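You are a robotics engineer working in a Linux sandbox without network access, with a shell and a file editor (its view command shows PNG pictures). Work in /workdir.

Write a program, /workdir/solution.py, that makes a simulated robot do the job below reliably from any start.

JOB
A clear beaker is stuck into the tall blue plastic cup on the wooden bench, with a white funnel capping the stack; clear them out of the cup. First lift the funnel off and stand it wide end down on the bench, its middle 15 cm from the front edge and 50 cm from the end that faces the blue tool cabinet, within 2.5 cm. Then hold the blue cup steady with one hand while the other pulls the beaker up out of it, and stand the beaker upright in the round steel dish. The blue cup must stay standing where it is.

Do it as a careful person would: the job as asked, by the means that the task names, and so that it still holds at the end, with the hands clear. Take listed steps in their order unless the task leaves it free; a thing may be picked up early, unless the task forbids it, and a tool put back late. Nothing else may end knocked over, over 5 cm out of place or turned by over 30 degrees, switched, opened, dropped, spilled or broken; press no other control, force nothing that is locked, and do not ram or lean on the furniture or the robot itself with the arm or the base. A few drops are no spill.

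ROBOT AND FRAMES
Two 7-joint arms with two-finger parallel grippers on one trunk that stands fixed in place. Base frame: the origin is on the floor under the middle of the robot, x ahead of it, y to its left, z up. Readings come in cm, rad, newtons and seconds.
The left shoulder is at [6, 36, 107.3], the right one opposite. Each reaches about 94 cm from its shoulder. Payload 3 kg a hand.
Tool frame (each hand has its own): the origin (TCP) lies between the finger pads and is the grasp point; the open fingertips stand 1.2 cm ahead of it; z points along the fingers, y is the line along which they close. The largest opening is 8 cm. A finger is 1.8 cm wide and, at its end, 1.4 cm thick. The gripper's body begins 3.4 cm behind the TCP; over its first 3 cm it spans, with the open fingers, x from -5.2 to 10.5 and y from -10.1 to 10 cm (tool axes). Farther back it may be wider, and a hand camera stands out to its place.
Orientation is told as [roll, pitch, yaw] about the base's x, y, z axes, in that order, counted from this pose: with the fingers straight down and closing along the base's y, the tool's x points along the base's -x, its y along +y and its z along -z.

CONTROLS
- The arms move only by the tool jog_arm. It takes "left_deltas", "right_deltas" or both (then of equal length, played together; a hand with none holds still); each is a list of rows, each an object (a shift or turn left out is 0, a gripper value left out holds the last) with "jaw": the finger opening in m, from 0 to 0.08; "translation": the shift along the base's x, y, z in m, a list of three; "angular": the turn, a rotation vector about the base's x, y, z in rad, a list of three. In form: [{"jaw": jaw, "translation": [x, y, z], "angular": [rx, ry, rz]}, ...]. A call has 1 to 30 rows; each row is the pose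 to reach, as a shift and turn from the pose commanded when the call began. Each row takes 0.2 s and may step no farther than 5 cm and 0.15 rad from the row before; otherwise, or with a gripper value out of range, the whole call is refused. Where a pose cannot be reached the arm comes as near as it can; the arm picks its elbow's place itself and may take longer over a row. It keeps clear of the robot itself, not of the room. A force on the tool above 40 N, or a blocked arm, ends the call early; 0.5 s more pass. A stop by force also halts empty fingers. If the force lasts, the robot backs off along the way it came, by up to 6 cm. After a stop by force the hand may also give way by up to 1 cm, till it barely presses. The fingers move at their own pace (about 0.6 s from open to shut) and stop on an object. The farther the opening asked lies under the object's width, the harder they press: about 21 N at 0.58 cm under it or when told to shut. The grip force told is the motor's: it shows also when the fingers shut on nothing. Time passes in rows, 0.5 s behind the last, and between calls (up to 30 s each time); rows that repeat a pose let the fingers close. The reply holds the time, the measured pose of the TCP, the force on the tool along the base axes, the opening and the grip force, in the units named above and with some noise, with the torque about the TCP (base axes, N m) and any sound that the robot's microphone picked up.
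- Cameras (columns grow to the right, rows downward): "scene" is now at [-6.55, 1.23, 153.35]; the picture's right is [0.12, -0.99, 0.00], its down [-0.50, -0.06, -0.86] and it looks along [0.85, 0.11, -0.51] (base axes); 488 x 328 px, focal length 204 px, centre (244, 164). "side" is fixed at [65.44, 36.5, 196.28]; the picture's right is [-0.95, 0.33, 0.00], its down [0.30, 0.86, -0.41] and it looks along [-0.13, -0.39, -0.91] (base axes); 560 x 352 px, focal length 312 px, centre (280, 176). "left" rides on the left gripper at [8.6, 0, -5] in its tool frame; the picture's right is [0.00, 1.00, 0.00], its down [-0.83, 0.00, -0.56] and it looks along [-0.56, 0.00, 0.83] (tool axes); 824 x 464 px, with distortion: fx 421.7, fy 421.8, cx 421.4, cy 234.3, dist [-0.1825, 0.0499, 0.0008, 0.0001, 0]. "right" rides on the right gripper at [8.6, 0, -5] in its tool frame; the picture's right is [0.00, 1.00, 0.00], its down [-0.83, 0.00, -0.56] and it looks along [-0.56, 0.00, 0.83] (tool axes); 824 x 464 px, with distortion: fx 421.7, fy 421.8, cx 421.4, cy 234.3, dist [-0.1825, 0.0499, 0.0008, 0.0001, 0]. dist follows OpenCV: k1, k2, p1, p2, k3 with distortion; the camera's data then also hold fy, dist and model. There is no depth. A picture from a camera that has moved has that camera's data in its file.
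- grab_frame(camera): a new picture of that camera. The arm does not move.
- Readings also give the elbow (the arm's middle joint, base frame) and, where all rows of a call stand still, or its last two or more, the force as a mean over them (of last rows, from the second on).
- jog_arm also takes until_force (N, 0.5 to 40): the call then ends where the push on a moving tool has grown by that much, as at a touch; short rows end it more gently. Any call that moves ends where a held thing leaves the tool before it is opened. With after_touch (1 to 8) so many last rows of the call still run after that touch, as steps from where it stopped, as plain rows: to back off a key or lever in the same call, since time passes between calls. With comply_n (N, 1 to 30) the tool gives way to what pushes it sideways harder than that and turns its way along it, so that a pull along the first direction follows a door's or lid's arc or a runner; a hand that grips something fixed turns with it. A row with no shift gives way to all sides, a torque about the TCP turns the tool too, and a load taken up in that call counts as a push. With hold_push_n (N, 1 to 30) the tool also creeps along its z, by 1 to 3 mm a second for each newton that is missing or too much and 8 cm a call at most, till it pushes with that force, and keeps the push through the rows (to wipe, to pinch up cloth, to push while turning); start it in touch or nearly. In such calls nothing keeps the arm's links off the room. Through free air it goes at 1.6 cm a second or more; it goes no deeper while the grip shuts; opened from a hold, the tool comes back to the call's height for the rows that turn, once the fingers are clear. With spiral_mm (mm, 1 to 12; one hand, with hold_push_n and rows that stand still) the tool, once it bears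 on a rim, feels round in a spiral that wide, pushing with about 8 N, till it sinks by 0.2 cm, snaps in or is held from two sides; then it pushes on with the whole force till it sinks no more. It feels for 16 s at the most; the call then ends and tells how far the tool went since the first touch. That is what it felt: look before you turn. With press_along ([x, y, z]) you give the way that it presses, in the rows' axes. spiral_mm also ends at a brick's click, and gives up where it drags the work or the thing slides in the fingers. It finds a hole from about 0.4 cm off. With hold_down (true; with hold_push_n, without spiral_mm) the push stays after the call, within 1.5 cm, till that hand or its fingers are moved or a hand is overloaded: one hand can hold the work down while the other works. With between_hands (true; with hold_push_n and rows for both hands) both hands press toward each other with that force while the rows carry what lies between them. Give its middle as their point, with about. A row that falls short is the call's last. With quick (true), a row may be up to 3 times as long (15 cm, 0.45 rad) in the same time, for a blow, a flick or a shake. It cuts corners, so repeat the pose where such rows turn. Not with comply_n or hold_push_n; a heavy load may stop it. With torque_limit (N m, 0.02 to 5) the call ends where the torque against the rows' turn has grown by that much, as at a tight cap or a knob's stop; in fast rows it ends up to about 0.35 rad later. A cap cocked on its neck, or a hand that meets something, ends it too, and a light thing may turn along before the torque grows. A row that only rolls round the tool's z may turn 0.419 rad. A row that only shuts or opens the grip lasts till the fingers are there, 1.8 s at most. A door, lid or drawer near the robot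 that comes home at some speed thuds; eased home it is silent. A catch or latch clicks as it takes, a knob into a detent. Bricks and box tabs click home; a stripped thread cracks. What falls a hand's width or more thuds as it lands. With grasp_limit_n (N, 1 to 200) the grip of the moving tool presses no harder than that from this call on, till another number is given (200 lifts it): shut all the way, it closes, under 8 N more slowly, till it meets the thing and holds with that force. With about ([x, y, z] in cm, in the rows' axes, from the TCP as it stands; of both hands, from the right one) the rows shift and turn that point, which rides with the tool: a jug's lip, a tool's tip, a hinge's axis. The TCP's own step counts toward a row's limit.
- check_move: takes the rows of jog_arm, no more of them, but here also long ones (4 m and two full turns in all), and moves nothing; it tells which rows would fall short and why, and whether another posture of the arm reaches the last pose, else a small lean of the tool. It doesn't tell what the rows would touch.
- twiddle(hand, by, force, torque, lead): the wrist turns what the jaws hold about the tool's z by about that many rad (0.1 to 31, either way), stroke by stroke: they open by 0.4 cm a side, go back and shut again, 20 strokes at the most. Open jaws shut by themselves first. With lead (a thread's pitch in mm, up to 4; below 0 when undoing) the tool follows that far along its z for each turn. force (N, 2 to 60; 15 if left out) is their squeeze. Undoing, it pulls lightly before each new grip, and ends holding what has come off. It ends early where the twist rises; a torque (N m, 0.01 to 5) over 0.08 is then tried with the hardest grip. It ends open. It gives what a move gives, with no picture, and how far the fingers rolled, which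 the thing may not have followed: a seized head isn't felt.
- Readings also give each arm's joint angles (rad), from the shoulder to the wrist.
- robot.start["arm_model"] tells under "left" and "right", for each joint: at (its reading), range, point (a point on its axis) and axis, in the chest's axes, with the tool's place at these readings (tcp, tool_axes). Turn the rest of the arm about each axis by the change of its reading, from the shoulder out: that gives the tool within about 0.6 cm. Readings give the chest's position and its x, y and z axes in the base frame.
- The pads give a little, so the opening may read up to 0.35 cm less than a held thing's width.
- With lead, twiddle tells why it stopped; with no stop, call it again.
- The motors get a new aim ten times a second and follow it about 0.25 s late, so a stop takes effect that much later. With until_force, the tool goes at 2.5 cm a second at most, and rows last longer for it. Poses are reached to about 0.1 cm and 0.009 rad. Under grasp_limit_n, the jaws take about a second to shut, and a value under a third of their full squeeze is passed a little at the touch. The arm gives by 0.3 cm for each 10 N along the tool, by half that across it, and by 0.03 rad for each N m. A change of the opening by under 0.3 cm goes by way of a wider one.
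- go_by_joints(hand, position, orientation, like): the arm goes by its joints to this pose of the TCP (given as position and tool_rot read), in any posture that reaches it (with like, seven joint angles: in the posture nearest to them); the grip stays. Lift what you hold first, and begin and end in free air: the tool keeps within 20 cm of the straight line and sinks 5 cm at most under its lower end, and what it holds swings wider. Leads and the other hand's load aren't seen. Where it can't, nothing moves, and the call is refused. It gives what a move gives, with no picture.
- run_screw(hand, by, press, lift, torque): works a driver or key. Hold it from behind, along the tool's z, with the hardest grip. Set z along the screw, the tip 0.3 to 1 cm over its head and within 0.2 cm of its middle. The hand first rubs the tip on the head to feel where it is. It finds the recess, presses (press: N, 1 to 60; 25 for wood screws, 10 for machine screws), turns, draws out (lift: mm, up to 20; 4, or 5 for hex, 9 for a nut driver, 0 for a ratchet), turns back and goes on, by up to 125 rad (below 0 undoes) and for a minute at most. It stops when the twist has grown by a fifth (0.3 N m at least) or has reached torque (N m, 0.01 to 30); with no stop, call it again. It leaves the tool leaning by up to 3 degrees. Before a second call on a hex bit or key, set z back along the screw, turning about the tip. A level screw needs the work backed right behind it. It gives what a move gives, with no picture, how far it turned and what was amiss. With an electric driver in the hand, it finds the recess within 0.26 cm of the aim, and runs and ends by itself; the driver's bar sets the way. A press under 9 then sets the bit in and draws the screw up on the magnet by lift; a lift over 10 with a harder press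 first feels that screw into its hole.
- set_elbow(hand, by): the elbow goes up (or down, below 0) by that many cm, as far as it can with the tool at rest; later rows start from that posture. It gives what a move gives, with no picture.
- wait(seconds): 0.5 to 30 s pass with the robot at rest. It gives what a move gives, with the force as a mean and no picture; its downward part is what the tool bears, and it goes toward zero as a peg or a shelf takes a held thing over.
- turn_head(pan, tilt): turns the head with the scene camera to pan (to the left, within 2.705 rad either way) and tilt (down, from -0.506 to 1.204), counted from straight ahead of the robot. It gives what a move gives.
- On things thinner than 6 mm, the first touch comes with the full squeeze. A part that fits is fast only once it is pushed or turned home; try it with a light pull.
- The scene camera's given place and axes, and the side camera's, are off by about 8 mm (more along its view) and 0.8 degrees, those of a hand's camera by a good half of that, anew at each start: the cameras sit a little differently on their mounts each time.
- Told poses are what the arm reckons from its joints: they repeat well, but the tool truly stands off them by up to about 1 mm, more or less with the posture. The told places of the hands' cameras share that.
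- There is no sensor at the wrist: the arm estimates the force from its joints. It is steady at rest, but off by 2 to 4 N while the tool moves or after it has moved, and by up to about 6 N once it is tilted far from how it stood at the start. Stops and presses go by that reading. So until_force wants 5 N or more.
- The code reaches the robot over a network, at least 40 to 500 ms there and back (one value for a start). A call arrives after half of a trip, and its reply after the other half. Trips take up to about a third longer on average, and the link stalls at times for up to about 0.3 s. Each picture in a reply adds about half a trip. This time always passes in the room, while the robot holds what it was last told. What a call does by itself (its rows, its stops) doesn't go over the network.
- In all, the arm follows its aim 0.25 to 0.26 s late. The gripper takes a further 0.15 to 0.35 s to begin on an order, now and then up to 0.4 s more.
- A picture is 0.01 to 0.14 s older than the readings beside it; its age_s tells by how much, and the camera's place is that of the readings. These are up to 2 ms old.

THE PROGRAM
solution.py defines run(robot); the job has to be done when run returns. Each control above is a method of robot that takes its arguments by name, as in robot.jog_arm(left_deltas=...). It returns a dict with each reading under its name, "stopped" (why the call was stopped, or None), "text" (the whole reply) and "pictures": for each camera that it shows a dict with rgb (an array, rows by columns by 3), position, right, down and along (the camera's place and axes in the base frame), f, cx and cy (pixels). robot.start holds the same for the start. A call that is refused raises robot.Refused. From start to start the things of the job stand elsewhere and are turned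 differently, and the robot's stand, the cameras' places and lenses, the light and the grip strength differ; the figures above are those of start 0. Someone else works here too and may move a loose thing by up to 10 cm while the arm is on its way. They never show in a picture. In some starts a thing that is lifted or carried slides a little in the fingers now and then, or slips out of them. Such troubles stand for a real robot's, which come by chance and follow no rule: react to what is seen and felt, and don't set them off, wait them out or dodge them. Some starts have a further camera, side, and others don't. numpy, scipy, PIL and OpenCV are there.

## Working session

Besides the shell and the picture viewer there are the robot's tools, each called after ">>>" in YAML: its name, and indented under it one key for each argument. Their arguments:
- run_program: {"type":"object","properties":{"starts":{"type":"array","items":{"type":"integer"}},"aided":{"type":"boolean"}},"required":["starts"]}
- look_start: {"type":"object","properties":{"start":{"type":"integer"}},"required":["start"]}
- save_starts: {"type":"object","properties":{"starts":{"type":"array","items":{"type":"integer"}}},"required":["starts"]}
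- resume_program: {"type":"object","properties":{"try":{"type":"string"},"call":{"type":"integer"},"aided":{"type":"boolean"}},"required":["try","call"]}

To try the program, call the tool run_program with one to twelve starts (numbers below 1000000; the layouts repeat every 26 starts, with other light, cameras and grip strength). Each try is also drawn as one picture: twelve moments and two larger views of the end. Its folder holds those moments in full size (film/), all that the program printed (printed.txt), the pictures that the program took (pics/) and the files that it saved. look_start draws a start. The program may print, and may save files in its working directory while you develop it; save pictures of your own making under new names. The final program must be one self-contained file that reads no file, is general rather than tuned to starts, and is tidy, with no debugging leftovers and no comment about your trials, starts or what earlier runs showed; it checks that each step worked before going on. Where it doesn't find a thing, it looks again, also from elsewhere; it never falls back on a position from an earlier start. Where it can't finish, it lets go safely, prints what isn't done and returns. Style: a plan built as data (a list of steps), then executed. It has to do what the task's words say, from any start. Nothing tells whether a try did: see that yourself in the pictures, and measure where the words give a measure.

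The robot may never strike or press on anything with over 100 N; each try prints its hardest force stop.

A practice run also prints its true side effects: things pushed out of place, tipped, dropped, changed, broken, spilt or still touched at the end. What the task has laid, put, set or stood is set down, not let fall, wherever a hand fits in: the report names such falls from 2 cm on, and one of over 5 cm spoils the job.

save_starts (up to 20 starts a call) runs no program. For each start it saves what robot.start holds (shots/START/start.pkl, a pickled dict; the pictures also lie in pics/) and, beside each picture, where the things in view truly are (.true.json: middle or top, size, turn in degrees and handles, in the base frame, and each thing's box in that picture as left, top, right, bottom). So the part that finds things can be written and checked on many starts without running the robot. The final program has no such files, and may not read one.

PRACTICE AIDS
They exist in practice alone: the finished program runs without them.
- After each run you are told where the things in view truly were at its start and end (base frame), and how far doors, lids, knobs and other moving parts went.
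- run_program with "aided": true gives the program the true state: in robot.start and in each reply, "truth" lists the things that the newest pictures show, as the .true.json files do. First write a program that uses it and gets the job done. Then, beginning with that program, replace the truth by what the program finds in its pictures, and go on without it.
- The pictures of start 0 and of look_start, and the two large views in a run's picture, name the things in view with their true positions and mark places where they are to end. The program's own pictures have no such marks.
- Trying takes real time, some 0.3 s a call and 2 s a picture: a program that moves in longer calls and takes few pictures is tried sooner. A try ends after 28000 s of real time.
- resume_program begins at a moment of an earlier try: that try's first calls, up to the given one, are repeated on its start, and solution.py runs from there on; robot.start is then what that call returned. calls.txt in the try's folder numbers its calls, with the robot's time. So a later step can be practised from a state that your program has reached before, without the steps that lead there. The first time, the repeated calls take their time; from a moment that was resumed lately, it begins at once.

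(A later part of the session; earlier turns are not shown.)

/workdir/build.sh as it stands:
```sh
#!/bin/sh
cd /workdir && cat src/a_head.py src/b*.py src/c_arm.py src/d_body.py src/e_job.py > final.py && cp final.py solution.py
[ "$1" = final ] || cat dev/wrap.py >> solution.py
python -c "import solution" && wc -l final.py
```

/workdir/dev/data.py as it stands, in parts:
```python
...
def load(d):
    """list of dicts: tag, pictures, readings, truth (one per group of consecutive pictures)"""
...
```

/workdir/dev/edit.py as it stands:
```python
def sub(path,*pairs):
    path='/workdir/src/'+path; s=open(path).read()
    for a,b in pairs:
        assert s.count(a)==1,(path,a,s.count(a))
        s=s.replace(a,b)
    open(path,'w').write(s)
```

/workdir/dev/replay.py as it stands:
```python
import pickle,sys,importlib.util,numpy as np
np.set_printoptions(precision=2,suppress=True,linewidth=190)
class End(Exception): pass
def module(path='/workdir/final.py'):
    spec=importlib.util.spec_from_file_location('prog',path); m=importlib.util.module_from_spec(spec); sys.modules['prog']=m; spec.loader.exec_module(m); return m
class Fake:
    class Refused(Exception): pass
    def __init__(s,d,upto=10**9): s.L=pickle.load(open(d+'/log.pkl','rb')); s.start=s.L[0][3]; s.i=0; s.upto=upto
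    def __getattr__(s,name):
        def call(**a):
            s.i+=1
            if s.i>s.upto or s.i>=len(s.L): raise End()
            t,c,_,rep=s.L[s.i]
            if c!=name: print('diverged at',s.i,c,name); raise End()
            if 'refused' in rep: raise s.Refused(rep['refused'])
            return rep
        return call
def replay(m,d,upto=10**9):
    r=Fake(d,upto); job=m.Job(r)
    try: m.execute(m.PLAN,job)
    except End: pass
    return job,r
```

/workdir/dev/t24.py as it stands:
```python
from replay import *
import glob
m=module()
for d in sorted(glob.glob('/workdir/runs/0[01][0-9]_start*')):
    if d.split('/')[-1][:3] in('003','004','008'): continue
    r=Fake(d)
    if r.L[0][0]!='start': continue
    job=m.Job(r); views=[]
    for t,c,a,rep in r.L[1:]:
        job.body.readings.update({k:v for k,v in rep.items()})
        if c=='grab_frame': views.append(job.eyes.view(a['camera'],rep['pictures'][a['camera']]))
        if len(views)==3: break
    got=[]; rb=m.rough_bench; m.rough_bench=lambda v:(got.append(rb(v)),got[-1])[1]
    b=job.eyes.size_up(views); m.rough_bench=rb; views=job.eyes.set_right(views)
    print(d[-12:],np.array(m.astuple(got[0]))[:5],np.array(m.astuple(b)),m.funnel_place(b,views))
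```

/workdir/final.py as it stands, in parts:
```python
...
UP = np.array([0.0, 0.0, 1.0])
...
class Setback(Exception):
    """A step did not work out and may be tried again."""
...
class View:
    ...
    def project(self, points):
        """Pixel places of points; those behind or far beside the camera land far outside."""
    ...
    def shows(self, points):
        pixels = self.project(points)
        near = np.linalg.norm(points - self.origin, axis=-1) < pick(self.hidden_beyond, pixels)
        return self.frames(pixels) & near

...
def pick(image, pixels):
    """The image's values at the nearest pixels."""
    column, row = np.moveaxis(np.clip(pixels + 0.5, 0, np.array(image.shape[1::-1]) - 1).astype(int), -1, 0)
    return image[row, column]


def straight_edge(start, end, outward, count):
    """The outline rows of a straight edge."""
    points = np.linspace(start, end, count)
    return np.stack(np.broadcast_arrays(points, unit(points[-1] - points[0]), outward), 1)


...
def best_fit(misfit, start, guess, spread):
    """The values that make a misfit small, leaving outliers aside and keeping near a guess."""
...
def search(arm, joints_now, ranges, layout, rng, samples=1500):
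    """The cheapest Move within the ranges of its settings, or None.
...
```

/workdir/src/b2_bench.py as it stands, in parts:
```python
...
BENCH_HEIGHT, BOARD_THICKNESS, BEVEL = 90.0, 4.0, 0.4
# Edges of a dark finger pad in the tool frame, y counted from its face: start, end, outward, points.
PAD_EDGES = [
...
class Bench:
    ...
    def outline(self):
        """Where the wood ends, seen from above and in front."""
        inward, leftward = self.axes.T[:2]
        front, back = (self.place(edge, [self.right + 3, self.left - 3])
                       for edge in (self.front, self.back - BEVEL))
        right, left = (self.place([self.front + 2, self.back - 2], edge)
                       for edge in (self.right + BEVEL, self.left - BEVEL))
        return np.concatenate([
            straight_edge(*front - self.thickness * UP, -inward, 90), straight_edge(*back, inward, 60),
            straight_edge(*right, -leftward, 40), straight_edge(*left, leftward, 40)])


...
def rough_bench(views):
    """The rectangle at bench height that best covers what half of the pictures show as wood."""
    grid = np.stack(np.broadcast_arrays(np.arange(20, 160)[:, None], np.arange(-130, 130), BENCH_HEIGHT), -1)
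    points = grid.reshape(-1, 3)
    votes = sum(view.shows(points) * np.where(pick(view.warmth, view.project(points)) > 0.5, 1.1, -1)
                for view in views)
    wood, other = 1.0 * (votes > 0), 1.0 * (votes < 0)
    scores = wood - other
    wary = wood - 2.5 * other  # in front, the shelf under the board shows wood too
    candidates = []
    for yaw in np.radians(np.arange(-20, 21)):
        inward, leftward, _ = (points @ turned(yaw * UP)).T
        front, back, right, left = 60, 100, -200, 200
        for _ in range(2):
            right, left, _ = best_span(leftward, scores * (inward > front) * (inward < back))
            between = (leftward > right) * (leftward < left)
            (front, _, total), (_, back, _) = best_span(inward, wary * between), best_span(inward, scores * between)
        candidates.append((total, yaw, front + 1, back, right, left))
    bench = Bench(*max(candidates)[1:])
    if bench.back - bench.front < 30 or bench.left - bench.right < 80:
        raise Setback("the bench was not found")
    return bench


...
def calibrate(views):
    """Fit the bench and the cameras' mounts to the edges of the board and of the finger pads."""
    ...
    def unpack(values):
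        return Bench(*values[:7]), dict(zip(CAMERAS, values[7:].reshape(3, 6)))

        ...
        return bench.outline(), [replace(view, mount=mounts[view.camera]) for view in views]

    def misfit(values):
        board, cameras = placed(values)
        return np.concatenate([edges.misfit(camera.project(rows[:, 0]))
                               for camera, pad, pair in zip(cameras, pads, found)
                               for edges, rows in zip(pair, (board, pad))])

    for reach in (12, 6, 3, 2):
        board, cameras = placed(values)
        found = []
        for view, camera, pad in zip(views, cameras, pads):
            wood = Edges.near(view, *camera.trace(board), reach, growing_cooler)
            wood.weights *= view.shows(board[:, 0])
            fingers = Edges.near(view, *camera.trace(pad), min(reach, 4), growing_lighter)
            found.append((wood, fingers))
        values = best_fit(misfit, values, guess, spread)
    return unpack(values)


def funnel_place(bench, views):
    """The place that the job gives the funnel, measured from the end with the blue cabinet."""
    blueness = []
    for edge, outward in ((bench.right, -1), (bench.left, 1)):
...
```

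View /workdir/dev/m1.png

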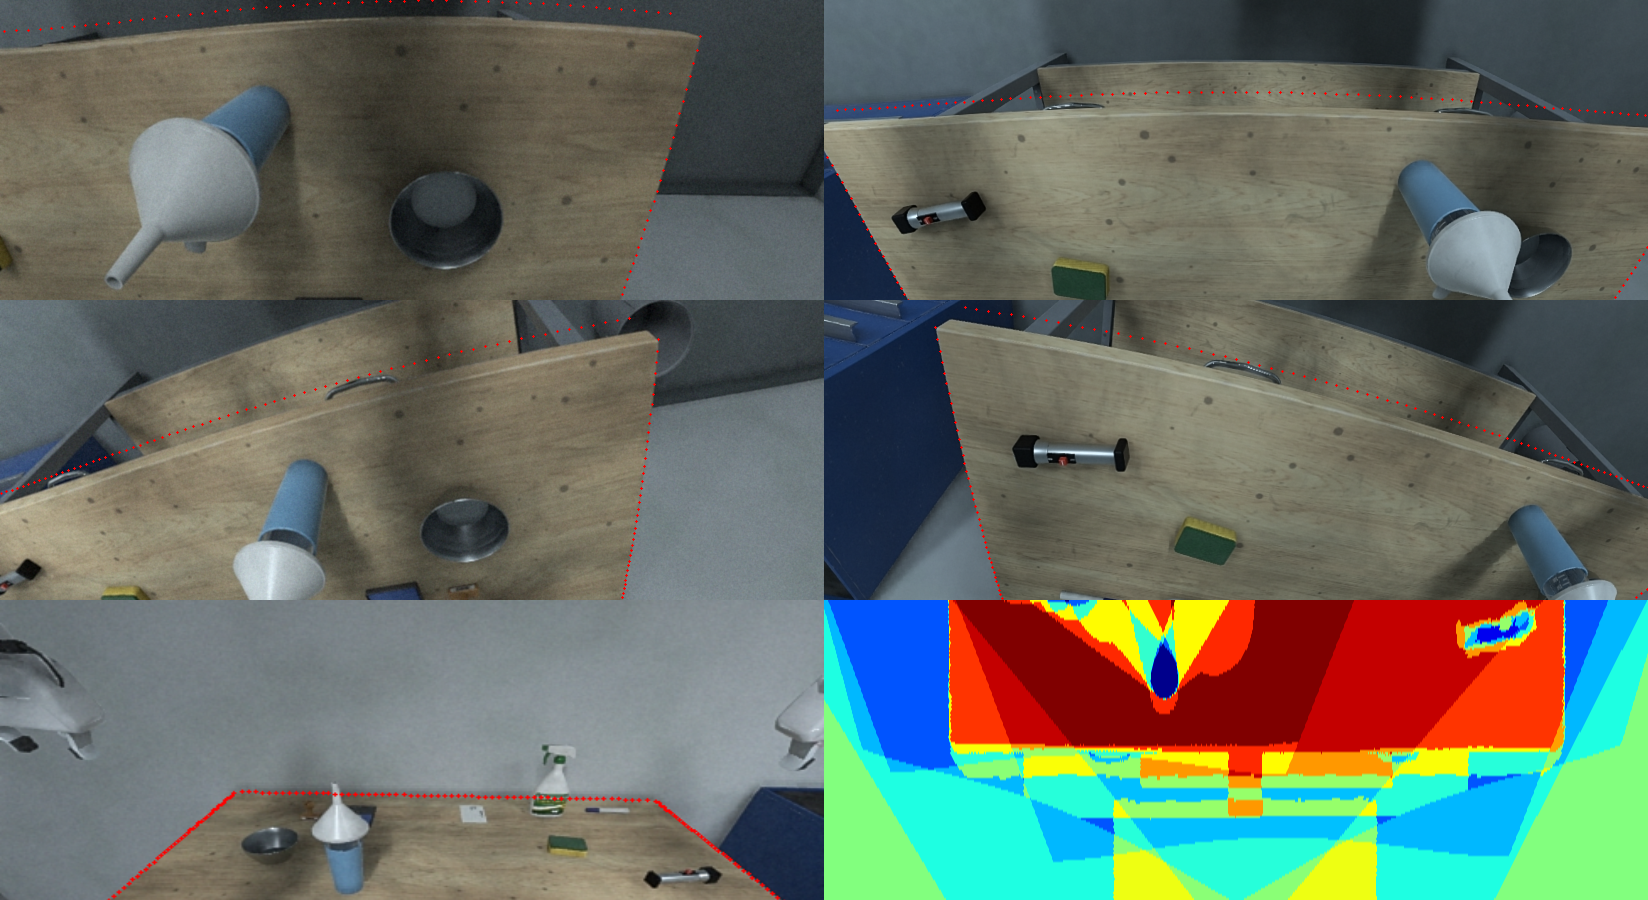

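```bash
cd /workdir && python - <<'E'
import sys; sys.path.insert(0,'/workdir/dev')
from edit import sub
sub('b2_bench.py',
('''    """The rectangle at bench height that best covers what half of the pictures show as wood."""''','''    """The rectangle at bench height that best covers what the pictures show as wood."""'''),
('''    votes = sum(view.shows(points) * np.where(pick(view.warmth, view.project(points)) > 0.5, 1.1, -1)
                for view in views)
    wood, other = 1.0 * (votes > 0), 1.0 * (votes < 0)
    scores = wood - other
    wary = wood - 2.5 * other  # in front, the shelf under the board shows wood too
''','''    votes = np.array([view.shows(points) * np.sign(pick(view.warmth, view.project(points)) - 0.5) for view in views])
    scores = np.sign(votes.sum(0))
    # In front, the board's face and the shelf under it show wood too, but not to all cameras alike.
    wary = np.where(votes.min(0) < 0, -0.6, votes.max(0))
'''),
('''        values = best_fit(misfit, values, guess, spread)
    return unpack(values)
''','''        values = best_fit(misfit, values, guess, spread)
    seen = np.any([wood.weights > 0.4 for wood, _ in found], 0)
    calibrate.shares = [edge.mean() for edge in np.split(seen, np.cumsum(BOARD_POINTS)[:-1])]
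    if min(edge.mean() for edge in np.split(seen, np.cumsum(BOARD_POINTS)[:-1])) < 0.4:
        raise Setback("the edges of the bench were not found")
    return unpack(values)
'''),
('''        return np.concatenate([
            straight_edge(*front - self.thickness * UP, -inward, 90), straight_edge(*back, inward, 60),
            straight_edge(*right, -leftward, 40), straight_edge(*left, leftward, 40)])
''','''        edges = (front - self.thickness * UP, -inward), (back, inward), (right, -leftward), (left, leftward)
        return np.concatenate([straight_edge(*ends, outward, count)
                               for (ends, outward), count in zip(edges, BOARD_POINTS)])
'''),
("# Edges of a dark finger pad","BOARD_POINTS = (90, 60, 40, 40)  # looked for on its front, back, right and left edge\n# Edges of a dark finger pad"))
E
./build.sh; cd dev; sed -i 's/m.funnel_place(b,views))/np.array(m.calibrate.shares))/' t24.py; python t24.py
```

```text
1462 final.py
/007_start11 [  0.  49. 114. -78.  70.] [  0.    49.23 114.32 -80.37  70.09  90.05   3.91] [1. 1. 1. 1.]
/007_start12 [  0.  54. 119. -79.  71.] [ -0.    54.22 119.76 -80.33  70.35  89.92   3.41] [1. 1. 1. 1.]
/007_start13 [  0.  54. 120. -74.  76.] [  0.    54.21 119.27 -75.19  75.15  90.03   3.84] [1. 1. 1. 1.]
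/007_start14 [  0.  49. 114. -74.  75.] [ -0.    49.14 114.11 -75.12  75.09  90.     3.86] [1. 1. 1. 1.]
/007_start15 [  0.  49. 114. -74.  75.] [  0.    49.16 113.95 -74.94  74.99  90.18   4.02] [1. 1. 1. 1.]
/007_start16 [  0.  50. 115. -74.  74.] [  0.    49.04 114.62 -75.64  75.3   89.69   3.2 ] [1. 1. 1. 1.]
/007_start17 [  0.  54. 117. -74.  74.] [  0.    54.12 119.23 -75.36  75.17  89.82   3.65] [1. 1. 1. 1.]
/007_start18 [  0.02  48.73 112.73 -75.76  72.24] [  0.    49.1  114.11 -75.17  74.97  90.06   3.77] [1. 1. 1. 1.]
/007_start19 [  0.  49. 114. -75.  75.] [ -0.    49.19 114.65 -75.24  75.32  89.93   3.57] [1. 1. 1. 1.]
/007_start20 [  0.  49. 114. -79.  70.] [  0.    48.9  114.3  -80.34  70.17  89.91   3.11] [1. 1. 1. 1.]
/007_start22 [  0.  54. 119. -74.  76.] [  0.    54.07 119.13 -75.17  75.07  90.02   3.54] [1. 1. 1. 1.]
/007_start24 [  0.02  47.73 112.73 -80.76  69.24] [  0.    49.08 114.2  -80.23  70.16  89.93   3.63] [1. 1. 1. 1.]
009_start100 [  0.02  53.73 119.73 -75.76  74.24] [  0.    54.1  119.08 -75.    75.05  90.16   3.7 ] [1. 1. 1. 1.]
009_start101 [  0.  49. 112. -74.  74.] [  0.    49.1  114.23 -75.16  75.11  89.97   3.67] [1. 1. 1. 1.]
010_start102 [ -0.02  48.75 114.75 -77.63  72.37] [ -0.    49.08 114.42 -80.2   70.31  89.98   3.44] [1. 1. 1. 1.]
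010_start103 [ -0.02  47.75 113.75 -78.63  70.37] [ -0.    49.08 114.18 -80.18  70.1   90.05   3.73] [1. 1. 1. 1.]
010_start104 [  0.  49. 115. -74.  76.] [  0.    49.05 114.44 -75.27  75.45  89.92   3.39] [1. 1. 1. 1.]
010_start105 [  0.  50. 114. -73.  75.] [ -0.    48.98 113.93 -74.97  75.04  90.14   3.6 ] [1. 1. 1. 1.]
010_start106 [  0.  49. 113. -79.  71.] [ -0.    49.11 113.97 -80.01  69.95  90.14   3.87] [1. 1. 1. 1.]
010_start107 [  0.  53. 118. -79.  70.] [ -0.    54.14 119.45 -80.34  70.23  89.92   3.56] [1. 1. 1. 1.]
010_start108 [  0.  50. 114. -79.  70.] [ -0.    49.01 114.06 -79.97  70.07  90.18   3.49] [1. 1. 1. 1.]
010_start109 [  0.  49. 113. -74.  74.] [ -0.    49.12 114.23 -75.23  75.09  89.99   3.73] [1. 1. 1. 1.]
010_start110 [  0.  49. 114. -74.  75.] [  0.    49.09 114.16 -75.18  75.1   89.99   3.67] [1.   0.95 1.   1.  ]
010_start111 [  0.  49. 115. -74.  76.] [  0.    49.1  113.93 -75.29  75.05  89.93   3.87] [1. 1. 1. 1.]
010_start112 [  0.  50. 115. -79.  70.] [ -0.    49.07 114.19 -80.09  70.16  90.02   3.53] [1. 1. 1. 1.]
010_start113 [  0.  49. 113. -75.  75.] [  0.    49.09 114.22 -75.27  75.1   89.98   3.7 ] [1. 1. 1. 1.]
```

```bash
cd /workdir && python - <<'E'
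import sys; sys.path.insert(0,'/workdir/dev')
from edit import sub
sub('b2_bench.py',
('''    seen = np.any([wood.weights > 0.4 for wood, _ in found], 0)
    calibrate.shares = [edge.mean() for edge in np.split(seen, np.cumsum(BOARD_POINTS)[:-1])]
    if min(edge.mean() for edge in np.split(seen, np.cumsum(BOARD_POINTS)[:-1])) < 0.4:
''','''    edge_of = np.repeat(np.arange(4), BOARD_POINTS)
    seen = np.bincount(edge_of, sum(wood.weights > 0.4 for wood, _ in found))
    shown = np.bincount(edge_of, sum(view.shows(board[:, 0]) for view in views))
    calibrate.shares = seen / shown
    if (seen < 0.4 * shown + 10).any():
'''),
("for reach in (12, 6, 3, 2):","for reach in (18, 12, 6, 3, 2):"))
E
./build.sh; cd dev; python t24.py | cut -c1-13,44-; sed -i '/calibrate.shares/d' ../src/b2_bench.py; ../build.sh
```

```text
1464 final.py
/007_start11 0.    49.23 114.32 -80.37  70.09  90.05   3.91] [0.75 0.89 0.98 0.93]
/007_start12 0.    54.22 119.76 -80.33  70.35  89.92   3.41] [0.88 0.87 1.   0.99]
/007_start13 0.    54.21 119.27 -75.19  75.15  90.03   3.84] [0.86 0.93 0.99 1.  ]
/007_start14 0.    49.14 114.11 -75.12  75.09  90.     3.86] [0.74 0.91 1.   1.  ]
/007_start15 0.    49.17 113.96 -74.94  74.99  90.18   4.02] [0.8 0.9 1.  1. ]
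/007_start16 0.    49.05 114.62 -75.64  75.3   89.69   3.2 ] [0.75 0.88 0.98 0.98]
/007_start17 0.    54.12 119.23 -75.36  75.17  89.82   3.65] [0.88 0.84 1.   1.  ]
/007_start18 72.24] [  0.    49.1  114.11 -75.18  74.96  90.06   3.77] [0.74 0.84 0.99 0.97]
/007_start19 0.    49.19 114.65 -75.24  75.32  89.93   3.57] [0.8  0.83 0.99 1.  ]
/007_start20 0.    48.9  114.3  -80.34  70.17  89.91   3.11] [0.89 0.94 0.99 0.96]
/007_start22 0.    54.07 119.13 -75.17  75.07  90.02   3.54] [0.94 0.93 1.   0.96]
/007_start24 69.24] [  0.    49.08 114.2  -80.23  70.16  89.93   3.63] [0.71 0.92 1.   1.  ]
009_start100 74.24] [  0.    54.1  119.08 -75.    75.04  90.16   3.7 ] [0.9  0.93 1.   0.96]
009_start101 0.    49.1  114.23 -75.16  75.11  89.97   3.67] [0.73 0.92 0.97 1.  ]
010_start102 72.37] [ -0.    49.08 114.42 -80.2   70.31  89.99   3.44] [0.76 0.89 0.99 0.99]
010_start103 70.37] [ -0.    49.08 114.18 -80.18  70.1   90.05   3.73] [0.79 0.83 1.   1.  ]
010_start104 0.    49.05 114.44 -75.27  75.45  89.92   3.39] [0.81 0.86 1.   1.  ]
010_start105 0.    48.98 113.93 -74.97  75.04  90.14   3.6 ] [0.84 0.91 1.   0.98]
010_start106 0.    49.11 113.97 -80.01  69.95  90.14   3.87] [0.75 0.86 0.99 1.  ]
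010_start107 0.    54.14 119.45 -80.34  70.23  89.92   3.56] [0.9  0.86 0.99 1.  ]
010_start108 0.    49.01 114.06 -79.97  70.07  90.18   3.49] [0.82 0.91 0.98 0.99]
010_start109 0.    49.12 114.23 -75.23  75.09  89.99   3.73] [0.78 0.85 1.   1.  ]
010_start110 0.    49.09 114.16 -75.18  75.1   89.99   3.67] [0.86 0.86 1.   1.  ]
010_start111 0.    49.1  113.93 -75.29  75.05  89.93   3.87] [0.77 0.92 0.99 0.98]
010_start112 0.    49.07 114.19 -80.09  70.16  90.02   3.53] [0.75 0.87 1.   0.99]
010_start113 0.    49.09 114.22 -75.27  75.1   89.98   3.7 ] [0.75 0.83 1.   1.  ]
1463 final.py
```

>>> run_program:
  starts: [114,115,116,117,118,119,120,121,122,123,124,125]

```text
start 114: the program ran to its end; ended at 140 s after 74 calls; force stops 0; side effects: none; picture: runs/011_start114/film.png
truly, at the start (base frame, cm): funnel middle [75.2, 2.5, 115.2], turned -22.0 degrees; side bench top top [86.5, 0.0, 90.0], turned -90.0 degrees; water cup middle [74.3, 2.9, 97.5], turned -22.0 degrees; lab beaker middle [74.1, 2.9, 107.3], turned -22.0 degrees; steel dish middle [79.6, 57.8, 93.0], turned 136.0 degrees
truly, at the end (base frame, cm): funnel middle [70.1, -25.2, 96.2], turned -21.0 degrees; side bench top top [86.5, 0.0, 90.0], turned -90.0 degrees; water cup middle [74.3, 2.9, 97.5], turned -22.0 degrees; lab beaker middle [79.1, 57.6, 95.1], turned -4.0 degrees; steel dish middle [79.6, 57.8, 93.0], turned 136.0 degrees
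truly, parts that move: spray bottle trigger turns from 0 (shut) to 20 (open) degrees: -0 at the start, -0 to -0 on the way, -0 at the end; right side bench drawer slides from 0 (shut) to 415 (open) mm: 0 at the start, 0 to 0 on the way, 0 at the end; torch switch slides from 0 (shut) to 10 (open) mm: 0 at the start, 0 to 0 on the way, 0 at the end; left side bench drawer slides from 0 (shut) to 415 (open) mm: 0 at the start, 0 to 0 on the way, 0 at the end
Done: the funnel stands on its place and the beaker in the dish.

start 115: the program ran to its end; ended at 146 s after 70 calls; force stops 0; side effects: none; picture: runs/011_start115/film.png
truly, at the start (base frame, cm): funnel middle [70.4, 14.5, 115.2], turned -61.0 degrees; side bench top top [81.5, -5.0, 90.0], turned -90.0 degrees; water cup middle [69.9, 15.4, 97.5], turned -61.0 degrees; lab beaker middle [69.8, 15.5, 107.3], turned -61.0 degrees; steel dish middle [77.0, 49.5, 93.0], turned -117.0 degrees
truly, at the end (base frame, cm): funnel middle [64.0, -31.0, 96.2], turned -106.0 degrees; side bench top top [81.5, -5.0, 90.0], turned -90.0 degrees; water cup middle [69.9, 15.4, 97.5], turned -61.0 degrees; lab beaker middle [76.7, 49.7, 95.1], turned -61.0 degrees; steel dish middle [77.0, 49.5, 93.0], turned -117.0 degrees
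truly, parts that move: left side bench drawer slides from 0 (shut) to 415 (open) mm: 0 at the start, 0 to 0 on the way, 0 at the end; right side bench drawer slides from 0 (shut) to 415 (open) mm: 0 at the start, 0 to 0 on the way, 0 at the end; torch switch slides from 0 (shut) to 10 (open) mm: 0 at the start, 0 to 0 on the way, 0 at the end; spray bottle trigger turns from 0 (shut) to 20 (open) degrees: -0 at the start, -0 to -0 on the way, -0 at the end
Done: the funnel stands on its place and the beaker in the dish.

start 116: the program ran to its end; ended at 169 s after 72 calls; force stops 0; side effects: none; picture: runs/011_start116/film.png
truly, at the start (base frame, cm): funnel middle [86.2, -7.4, 115.2], turned -17.0 degrees; side bench top top [86.5, -5.0, 90.0], turned -90.0 degrees; water cup middle [85.2, -7.1, 97.5], turned -17.0 degrees; lab beaker middle [85.0, -7.1, 107.3], turned -17.0 degrees; steel dish middle [80.8, 43.1, 93.0], turned -70.0 degrees
truly, at the end (base frame, cm): funnel middle [70.0, -30.6, 96.2], turned -22.0 degrees; side bench top top [86.5, -5.0, 90.0], turned -90.0 degrees; water cup middle [85.2, -7.1, 97.5], turned -16.0 degrees; lab beaker middle [80.7, 43.1, 95.1], turned -16.0 degrees; steel dish middle [80.8, 43.1, 93.0], turned -70.0 degrees
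truly, parts that move: spray bottle trigger turns from 0 (shut) to 20 (open) degrees: -0 at the start, -0 to -0 on the way, -0 at the end; right side bench drawer slides from 0 (shut) to 415 (open) mm: 0 at the start, 0 to 0 on the way, 0 at the end; torch switch slides from 0 (shut) to 10 (open) mm: 0 at the start, 0 to 0 on the way, 0 at the end; left side bench drawer slides from 0 (shut) to 415 (open) mm: 0 at the start, 0 to 0 on the way, 0 at the end
Done: the funnel stands on its place and the beaker in the dish.

start 117: the program ran to its end; ended at 139 s after 69 calls; force stops 0; side effects: none; picture: runs/011_start117/film.png
truly, at the start (base frame, cm): funnel middle [63.6, -9.6, 115.2], turned -12.0 degrees; side bench top top [86.5, 0.0, 90.0], turned -90.0 degrees; water cup middle [62.6, -9.4, 97.5], turned -12.0 degrees; lab beaker middle [62.4, -9.4, 107.3], turned -12.0 degrees; steel dish middle [62.3, 21.1, 93.0], turned 94.0 degrees
truly, at the end (base frame, cm): funnel middle [70.1, -25.4, 96.2], turned -12.0 degrees; side bench top top [86.5, 0.0, 90.0], turned -90.0 degrees; water cup middle [62.6, -9.4, 97.5], turned -12.0 degrees; lab beaker middle [62.3, 21.1, 95.1], turned -12.0 degrees; steel dish middle [62.3, 21.1, 93.0], turned 94.0 degrees
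truly, parts that move: right side bench drawer slides from 0 (shut) to 415 (open) mm: 0 at the start, 0 to 0 on the way, 0 at the end; torch switch slides from 0 (shut) to 10 (open) mm: 0 at the start, 0 to 0 on the way, 0 at the end; left side bench drawer slides from 0 (shut) to 415 (open) mm: 0 at the start, 0 to 0 on the way, 0 at the end
Done: the funnel stands on its place and the beaker in the dish.

start 118: the program ran to its end; ended at 130 s after 73 calls; force stops 0; side effects: none; picture: runs/011_start118/film.png
truly, at the start (base frame, cm): funnel middle [75.1, 0.0, 115.2], turned 97.0 degrees; water cup middle [75.2, -1.0, 97.5], turned 97.0 degrees; lab beaker middle [75.2, -1.2, 107.3], turned 97.0 degrees; steel dish middle [61.5, 15.6, 93.0], turned -126.0 degrees
truly, at the end (base frame, cm): funnel middle [64.1, -24.4, 96.2], turned 97.0 degrees; side bench top top [81.5, 0.0, 90.0], turned -90.0 degrees; water cup middle [75.1, -1.0, 97.5], turned 97.0 degrees; lab beaker middle [61.7, 15.4, 95.1], turned 97.0 degrees; steel dish middle [61.5, 15.6, 93.0], turned -126.0 degrees
truly, parts that move: spray bottle trigger turns from 0 (shut) to 20 (open) degrees: -0 at the start, -0 to -0 on the way, -0 at the end; right side bench drawer slides from 0 (shut) to 415 (open) mm: 0 at the start, 0 to 0 on the way, 0 at the end; torch switch slides from 0 (shut) to 10 (open) mm: 0 at the start, 0 to 0 on the way, 0 at the end; left side bench drawer slides from 0 (shut) to 415 (open) mm: 0 at the start, 0 to 0 on the way, 0 at the end
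Done: the funnel stands on its place and the beaker in the dish.

start 119: the program ran to its end; ended at 155 s after 72 calls; force stops 0; side effects: none; picture: runs/011_start119/film.png
truly, at the start (base frame, cm): funnel middle [73.8, -0.4, 115.2], turned -114.0 degrees; water cup middle [74.2, 0.5, 97.5], turned -114.0 degrees; lab beaker middle [74.3, 0.6, 107.3], turned -114.0 degrees; steel dish middle [64.6, 41.9, 93.0], turned -122.0 degrees
truly, at the end (base frame, cm): funnel middle [63.7, -26.1, 96.2], turned -113.0 degrees; side bench top top [81.5, 0.0, 90.0], turned -90.0 degrees; water cup middle [74.2, 0.5, 97.5], turned -114.0 degrees; lab beaker middle [64.6, 41.9, 95.1], turned -114.0 degrees; steel dish middle [64.6, 41.9, 93.0], turned -122.0 degrees
truly, parts that move: spray bottle trigger turns from 0 (shut) to 20 (open) degrees: -0 at the start, -0 to -0 on the way, -0 at the end; right side bench drawer slides from 0 (shut) to 415 (open) mm: 0 at the start, 0 to 0 on the way, 0 at the end; torch switch slides from 0 (shut) to 10 (open) mm: 0 at the start, 0 to 0 on the way, 0 at the end; left side bench drawer slides from 0 (shut) to 415 (open) mm: 0 at the start, 0 to 0 on the way, 0 at the end
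Done: the funnel stands on its place and the beaker in the dish.

start 120: the program ran to its end; ended at 131 s after 68 calls; force stops 0; side effects: none; picture: runs/011_start120/film.png
truly, at the start (base frame, cm): funnel middle [68.3, 2.4, 115.2], turned -178.0 degrees; side bench top top [81.5, 0.0, 90.0], turned -90.0 degrees; water cup middle [69.3, 2.5, 97.5], turned -178.0 degrees; lab beaker middle [69.5, 2.5, 107.3], turned -178.0 degrees; steel dish middle [55.1, 33.6, 93.0], turned -167.0 degrees
truly, at the end (base frame, cm): funnel middle [63.3, -25.2, 96.2], turned -174.0 degrees; side bench top top [81.5, 0.0, 90.0], turned -90.0 degrees; water cup middle [69.3, 2.4, 97.5], turned -178.0 degrees; lab beaker middle [55.4, 33.6, 95.1], turned -178.0 degrees; steel dish middle [55.1, 33.6, 93.0], turned -167.0 degrees
truly, parts that move: spray bottle trigger turns from 0 (shut) to 20 (open) degrees: -0 at the start, -0 to -0 on the way, -0 at the end; right side bench drawer slides from 0 (shut) to 415 (open) mm: 0 at the start, 0 to 0 on the way, 0 at the end; torch switch slides from 0 (shut) to 10 (open) mm: 0 at the start, 0 to 0 on the way, 0 at the end; left side bench drawer slides from 0 (shut) to 415 (open) mm: 0 at the start, 0 to 0 on the way, 0 at the end
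Done: the funnel stands on its place and the beaker in the dish.

start 121: the program ran to its end; ended at 156 s after 70 calls; force stops 0; side effects: none; picture: runs/011_start121/film.png
truly, at the start (base frame, cm): funnel middle [84.9, 9.7, 115.2], turned -145.0 degrees; side bench top top [86.5, 0.0, 90.0], turned -90.0 degrees; water cup middle [85.7, 10.3, 97.5], turned -145.0 degrees; lab beaker middle [85.8, 10.4, 107.3], turned -145.0 degrees; steel dish middle [63.3, 44.1, 93.0], turned -100.0 degrees
truly, at the end (base frame, cm): funnel middle [68.2, -25.6, 96.2], turned -161.0 degrees; side bench top top [86.5, 0.0, 90.0], turned -90.0 degrees; water cup middle [85.7, 10.2, 97.5], turned -145.0 degrees; lab beaker middle [63.5, 44.1, 95.1], turned -148.0 degrees; steel dish middle [63.3, 44.1, 93.0], turned -100.0 degrees
truly, parts that move: spray bottle trigger turns from 0 (shut) to 20 (open) degrees: -0 at the start, -0 to -0 on the way, -0 at the end; right side bench drawer slides from 0 (shut) to 415 (open) mm: 0 at the start, 0 to 0 on the way, 0 at the end; torch switch slides from 0 (shut) to 10 (open) mm: 0 at the start, 0 to 0 on the way, 0 at the end; left side bench drawer slides from 0 (shut) to 415 (open) mm: 0 at the start, 0 to 0 on the way, 0 at the end
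Done: the funnel stands on its place and the beaker in the dish.

start 122: the program ran to its end; ended at 152 s after 83 calls; force stops 0; side effects: none; picture: runs/011_start122/film.png
truly, at the start (base frame, cm): funnel middle [70.9, 18.1, 115.2], turned -113.0 degrees; side bench top top [81.5, 0.0, 90.0], turned -90.0 degrees; water cup middle [71.3, 19.0, 97.5], turned -113.0 degrees; lab beaker middle [71.4, 19.2, 107.3], turned -113.0 degrees; steel dish middle [56.3, 34.3, 93.0], turned -93.0 degrees
truly, at the end (base frame, cm): funnel middle [63.4, -25.7, 96.2], turned -135.0 degrees; side bench top top [81.5, 0.0, 90.0], turned -90.0 degrees; water cup middle [71.3, 19.0, 97.5], turned -113.0 degrees; lab beaker middle [56.5, 34.4, 95.1], turned -111.0 degrees; steel dish middle [56.3, 34.3, 93.0], turned -93.0 degrees
truly, parts that move: left side bench drawer slides from 0 (shut) to 415 (open) mm: 0 at the start, 0 to 0 on the way, 0 at the end; right side bench drawer slides from 0 (shut) to 415 (open) mm: 0 at the start, 0 to 0 on the way, 0 at the end; torch switch slides from 0 (shut) to 10 (open) mm: 0 at the start, 0 to 0 on the way, 0 at the end; spray bottle trigger turns from 0 (shut) to 20 (open) degrees: -0 at the start, -0 to -0 on the way, -0 at the end
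Could not stand the funnel on its place: the funnel has left the fingers.
Done: the funnel stands on its place and the beaker in the dish.

start 123: the program ran to its end; ended at 139 s after 71 calls; force stops 0; side effects: none; picture: runs/011_start123/film.png
truly, at the start (base frame, cm): funnel middle [78.1, -2.3, 115.2], turned 126.0 degrees; side bench top top [81.5, 0.0, 90.0], turned -90.0 degrees; water cup middle [78.7, -3.1, 97.5], turned 126.0 degrees; lab beaker middle [78.8, -3.2, 107.3], turned 126.0 degrees; steel dish middle [72.4, 33.7, 93.0], turned -115.0 degrees
truly, at the end (base frame, cm): funnel middle [63.8, -24.6, 96.2], turned 126.0 degrees; side bench top top [81.5, 0.0, 90.0], turned -90.0 degrees; water cup middle [78.7, -3.1, 97.5], turned 126.0 degrees; lab beaker middle [72.6, 33.6, 95.1], turned 126.0 degrees; steel dish middle [72.4, 33.7, 93.0], turned -115.0 degrees
truly, parts that move: spray bottle trigger turns from 0 (shut) to 20 (open) degrees: -0 at the start, -0 to -0 on the way, -0 at the end; right side bench drawer slides from 0 (shut) to 415 (open) mm: 0 at the start, 0 to 0 on the way, 0 at the end; torch switch slides from 0 (shut) to 10 (open) mm: 0 at the start, 0 to 0 on the way, 0 at the end; left side bench drawer slides from 0 (shut) to 415 (open) mm: 0 at the start, 0 to 0 on the way, 0 at the end
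Done: the funnel stands on its place and the beaker in the dish.

start 124: the program ran to its end; ended at 137 s after 68 calls; force stops 0; side effects: none; picture: runs/011_start124/film.png
truly, at the start (base frame, cm): funnel middle [59.8, 17.2, 115.2], turned -19.0 degrees; side bench top top [81.5, -5.0, 90.0], turned -90.0 degrees; water cup middle [58.8, 17.5, 97.5], turned -19.0 degrees; lab beaker middle [58.6, 17.5, 107.3], turned -19.0 degrees; steel dish middle [71.4, 39.6, 93.0], turned 12.0 degrees
truly, at the end (base frame, cm): funnel middle [65.1, -30.2, 96.2], turned -19.0 degrees; side bench top top [81.5, -5.0, 90.0], turned -90.0 degrees; water cup middle [58.8, 17.5, 97.5], turned -19.0 degrees; lab beaker middle [71.4, 39.6, 95.1], turned -20.0 degrees; steel dish middle [71.4, 39.6, 93.0], turned 12.0 degrees
truly, parts that move: left side bench drawer slides from 0 (shut) to 415 (open) mm: 0 at the start, 0 to 0 on the way, 0 at the end; right side bench drawer slides from 0 (shut) to 415 (open) mm: 0 at the start, 0 to 0 on the way, 0 at the end; torch switch slides from 0 (shut) to 10 (open) mm: 0 at the start, 0 to 0 on the way, 0 at the end; spray bottle trigger turns from 0 (shut) to 20 (open) degrees: -0 at the start, -0 to -0 on the way, -0 at the end
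Done: the funnel stands on its place and the beaker in the dish.

start 125: the program ran to its end; ended at 137 s after 72 calls; force stops 0; side effects: none; picture: runs/011_start125/film.png
truly, at the start (base frame, cm): funnel middle [92.0, 4.9, 115.2], turned 67.0 degrees; side bench top top [86.5, -5.0, 90.0], turned -90.0 degrees; water cup middle [91.6, 4.0, 97.5], turned 67.0 degrees; lab beaker middle [91.5, 3.8, 107.3], turned 67.0 degrees; steel dish middle [71.3, 32.4, 93.0], turned -44.0 degrees
truly, at the end (base frame, cm): funnel middle [69.5, -29.2, 96.2], turned 66.0 degrees; side bench top top [86.5, -5.0, 90.0], turned -90.0 degrees; water cup middle [91.6, 4.0, 97.5], turned 67.0 degrees; lab beaker middle [71.3, 32.2, 95.1], turned 67.0 degrees; steel dish middle [71.3, 32.4, 93.0], turned -44.0 degrees
truly, parts that move: spray bottle trigger turns from 0 (shut) to 20 (open) degrees: -0 at the start, -0 to -0 on the way, -0 at the end; right side bench drawer slides from 0 (shut) to 415 (open) mm: 0 at the start, 0 to 0 on the way, 0 at the end; torch switch slides from 0 (shut) to 10 (open) mm: 0 at the start, 0 to 0 on the way, 0 at the end; left side bench drawer slides from 0 (shut) to 415 (open) mm: 0 at the start, 0 to 0 on the way, 0 at the end
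Done: the funnel stands on its place and the beaker in the dish.
```

```bash
cd /workdir && cp final.py dev/v011.py && cat > dev/scan.py <<'E'
import sys,glob,pickle,re,numpy as np
for d in sorted(sum([glob.glob(f'/workdir/runs/{a}*') for a in sys.argv[1:]],[])):
    try: L=pickle.load(open(d+'/log.pkl','rb')); out=open(d+'/out.txt').read()
    except Exception: print(d,'no log'); continue
    ev=[]
    for i,(t,c,a,r) in enumerate(L):
        if 'refused' in r: ev.append(f'#{i} refused {c}')
        if r.get('stopped') and not(a.get('until_force')==6): ev.append(f"#{i} {t}: {r['stopped'].split(':')[1][:36]}")
        for line in r.get('text','').split('\n'):
            if re.search('sound|heard|thud|click|short|crack',line) and i: ev.append(f'#{i} {line[:60]}')
    touch=[i for i,(t,c,a,r) in enumerate(L) if a.get('until_force')==6]
    mv=re.findall(r'move (\w)\w+ (\w)\w+ cost ([\d.]+)',out); w=re.findall(r'(\w)\w+:\w+:([\d.]+)',out)
    fin=[l for l in out.split('\n') if l.startswith('    cpu')][-1]
    print(d[-8:].strip('t_ar'),' '.join(f'{a}{b}{c}' for a,b,c in mv),'w',*dict.fromkeys(b for a,b in w),'touch',len(touch),'fin',*re.findall(r'/(\d+/[\d.]+)',fin)[2:],'|','; '.join(ev))
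E
python dev/scan.py 009 010 011; grep -A1 "find the things" runs/011_start122/out.txt | grep cpu | cut -c1-170;  python - <<'E'
import pickle
L=pickle.load(open('/workdir/runs/011_start122/log.pkl','rb'))
for i,(t,c,a,r) in enumerate(L[15:23],15):
    if 'left_position' in r: print(i,t,c,r['time_s'],r['left_position'],r['left_gripper_width'],r['right_position'],r['right_gripper_width'],r['stopped'])
E
```

```text
start100 fl0.57 cr1.86 bl0.56 w 1.6 7.03 7.0 touch 2 fin 0/0.80 3/0.53 | 
start101 fr0.55 cl1.74 br0.57 w 1.64 7.18 6.98 touch 2 fin 0/0.83 1/0.67 | 
start102 fr0.50 cr1.89 bl0.62 w 1.67 7.16 7.04 touch 2 fin 0/0.89 2/0.60 | 
start103 fr0.58 cl1.74 br0.66 w 1.61 7.1 6.96 touch 2 fin 0/0.81 1/0.61 | 
start104 fr0.51 cl1.66 br0.71 w 1.65 7.06 6.89 touch 2 fin 0/0.91 1/0.64 | 
start105 fr0.49 fr0.32 cr1.46 bl0.46 w 1.65 7.14 6.99 touch 2 fin 0/0.86 1/0.60 | #21 stand the funnel on its place:  the held thing left the tool; the c
start106 fl0.88 cr3.10 bl1.09 w 1.63 7.07 7.01 touch 2 fin 0/0.85 2/0.57 | 
start107 fl0.80 cr2.66 bl0.87 w 1.6 7.1 6.94 touch 2 fin 0/0.83 0/0.66 | 
start108 fr0.51 cr1.87 bl0.60 bl0.46 w 1.62 7.12 7.23 7.01 touch 3 fin 0/0.89 1/0.55 | 
start109 fl0.60 cl2.95 br1.25 w 1.66 7.55 7.1 touch 2 fin 0/0.83 1/0.69 | 
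start110 fr0.59 cl4.76 br0.86 w 1.61 7.15 6.81 touch 2 fin 0/0.85 1/0.63 | 
start111 fl0.51 cr1.77 bl0.41 w 1.62 7.18 7.26 touch 2 fin 0/0.88 1/0.64 | 
start112 fr0.53 cr2.02 bl0.65 w 1.64 7.04 7.0 touch 2 fin 0/0.82 1/0.62 | 
start113 fr0.51 cr1.96 bl0.71 w 1.66 7.02 6.97 touch 2 fin 0/0.88 1/0.55 | 
start114 fl0.56 cr1.93 bl0.67 w 1.61 7.15 7.04 touch 2 fin 0/0.83 3/0.53 | 
start115 fl0.61 cr1.79 bl0.47 w 1.63 7.14 6.88 touch 2 fin 0/0.88 2/0.63 | 
start116 fr0.77 cr3.78 bl1.80 w 1.63 7.44 6.85 touch 2 fin 0/0.82 4/0.54 | 
start117 fr0.47 cl1.61 br0.57 w 1.64 7.12 7.04 touch 2 fin 0/0.78 1/0.68 | 
start118 fl0.54 cl2.15 br1.09 w 1.63 7.25 7.06 touch 2 fin 0/0.81 1/0.67 | 
start119 fl0.51 cr1.88 bl0.69 w 1.64 7.16 touch 2 fin 0/0.85 0/0.62 | 
start120 fl0.49 cr1.60 bl0.58 w 1.63 7.14 7.01 touch 2 fin 0/0.86 1/0.56 | 
start121 fl0.64 cr2.61 bl0.90 w 1.64 7.07 6.91 touch 2 fin 0/0.87 1/0.61 | 
start122 fl0.50 fr0.35 cr2.60 bl0.52 w 1.61 1.63 7.52 6.91 touch 2 fin 0/0.89 2/0.60 | #19 stand the funnel on its place:  the held thing left the tool; the c; #19 heard: thud
start123 fl0.60 cr2.15 bl0.92 w 1.6 7.09 7.02 touch 2 fin 0/0.89 2/0.52 | 
start124 fr0.56 cr1.82 bl0.55 w 1.65 7.12 6.85 touch 2 fin 0/0.90 2/0.67 | 
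start125 fl1.60 cr6.08 bl2.23 w 1.62 7.44 7.02 touch 2 fin 0/0.87 1/0.72 | 
    cpu 2.9 cup[71.29 19.   90.03]/0/0.77 dish[56.3  34.34 90.18]/0/0.90 funnel[ 71.36  19.2  109.07]/2/0.88 beaker[ 71.29  19.   102.53]/0/0.00 
    cpu 2.2 cup[71.26 18.99 90.03]/0/0.90 dish[56.25 34.32 90.2 ]/0/0.91 funnel[ 58.56 -18.32  90.12]/0/0.85 beaker[ 71.26  18.99 102.62]/0/0.00 
15 grip the funnel jog_arm 27.0 [71.16, 18.84, 119.39] 1.61 [34.01, -41.97, 137.98] 8.01 None
16 lift the funnel off jog_arm 29.8 [71.19, 18.82, 124.91] 1.61 [34.01, -41.98, 137.98] 8.01 None
17 stand the funnel on its place jog_arm 30.7 [71.18, 17.7, 124.94] 1.61 [34.02, -41.97, 137.98] 8.01 None
18 stand the funnel on its place jog_arm 32.7 [69.39, 6.94, 124.97] 1.61 [34.01, -42.02, 137.97] 8.01 None
19 stand the funnel on its place jog_arm 37.6 [64.54, -22.57, 104.53] 0.0 [34.02, -42.05, 137.95] 8.01 stopped in row 22 (left hand): the held thing left the tool; the commanded pose is now the measured one
20 let go safely jog_arm 39.2 [64.55, -22.5, 104.64] 8.01 [34.01, -41.99, 137.99] 8.01 None
21 let go safely jog_arm 41.9 [58.71, -21.97, 112.74] 8.01 [34.01, -41.99, 137.99] 8.01 None
22 find the things go_by_joints 44.6 [59.6, 19.29, 133.0] 8.01 [33.99, -41.99, 137.99] 8.01 None
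```

```bash
cd /workdir && ls && wc -l src/* final.py && cat build.sh && cat dev/wrap.py
```

```text
__pycache__
build.sh
dev
final.py
pics
runs
shots
solution.py
src
start0
tools_list.py
    60 src/a_head.py
   171 src/b1_view.py
   177 src/b2_bench.py
   193 src/b3_things.py
   250 src/c_arm.py
   128 src/d_body.py
   484 src/e_job.py
  1463 final.py
  2926 total
#!/bin/sh
cd /workdir && cat src/a_head.py src/b*.py src/c_arm.py src/d_body.py src/e_job.py > final.py && cp final.py solution.py
[ "$1" = final ] || cat dev/wrap.py >> solution.py
python -c "import solution" && wc -l final.py


# ---- development recorder
import pickle as _pk, time as _tm, traceback as _tb
np.set_printoptions(precision=2, suppress=True, linewidth=170)
_LOG, _OUT, _TAG = [], [], ["start"]
class _Rec:
    def __init__(s, robot): s._r = robot; s.start = robot.start; s.Refused = robot.Refused; _LOG.append(("start", "start", {}, robot.start))
    def __getattr__(s, name):
        def call(**a):
            try: rep = getattr(s._r, name)(**a)
            except s.Refused as e: _LOG.append((_TAG[0], name, a, {"refused": str(e)})); _OUT.append(f"    REFUSED {name} {e}"); raise
            _LOG.append((_TAG[0], name, a, rep))
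            if rep.get("stopped"): _OUT.append(f"    stop#{len(_LOG)-1} {str(rep['stopped'])[:110]}")
            if "microphone" in rep.get("text", "") or rep.get("sound"): _OUT.append(f"    SOUND#{len(_LOG)-1} {rep.get('sound')}")
            return rep
        return call
def _traced(step):
    def act(job, *things):
        _TAG[0] = step.name; t0 = _tm.process_time(); _OUT.append(f"#{len(_LOG)-1} {step.name} t={job.body.readings['time_s']}")
        try: step.action(job, *things)
        except Setback as e: _OUT.append(f"    SETBACK {e}"); raise
        finally:
            _OUT.append("    cpu %.1f " % (_tm.process_time() - t0) + " ".join(f"{k.name}{v.foot}/{np.degrees(np.hypot(*v.tilt)):.0f}/{v.support:.2f}" for k, v in job.things.items()) + " " + " ".join(f"{k.name}:{h.hand}:{h.width}" for k, h in job.holds.items()))
            if step.action is Job.survey: _OUT.append(f"    {np.array(astuple(job.bench)) if job.bench else None} {job.funnel_place}")
    return replace(step, action=act)
PLAN = [_traced(s) for s in PLAN]; RESTART = _traced(RESTART)
_grip = Job.grip
def _g(job, shape, m):
    _OUT.append(f"    move {shape.name} {m.hand} cost {m.cost:.2f} " + str({k: round(float(np.degrees(v) if k in ("heading", "dip", "turn") else v), 1) for k, v in m.settings.items()})); return _grip(job, shape, m)
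Job.grip = _g
_run = run
def run(robot):
    try: _run(_Rec(robot))
    except Exception: print(_tb.format_exc()[-900:])
    _pk.dump(_LOG, open("log.pkl", "wb")); open("out.txt", "w").write("\n".join(_OUT) + "\n")
```

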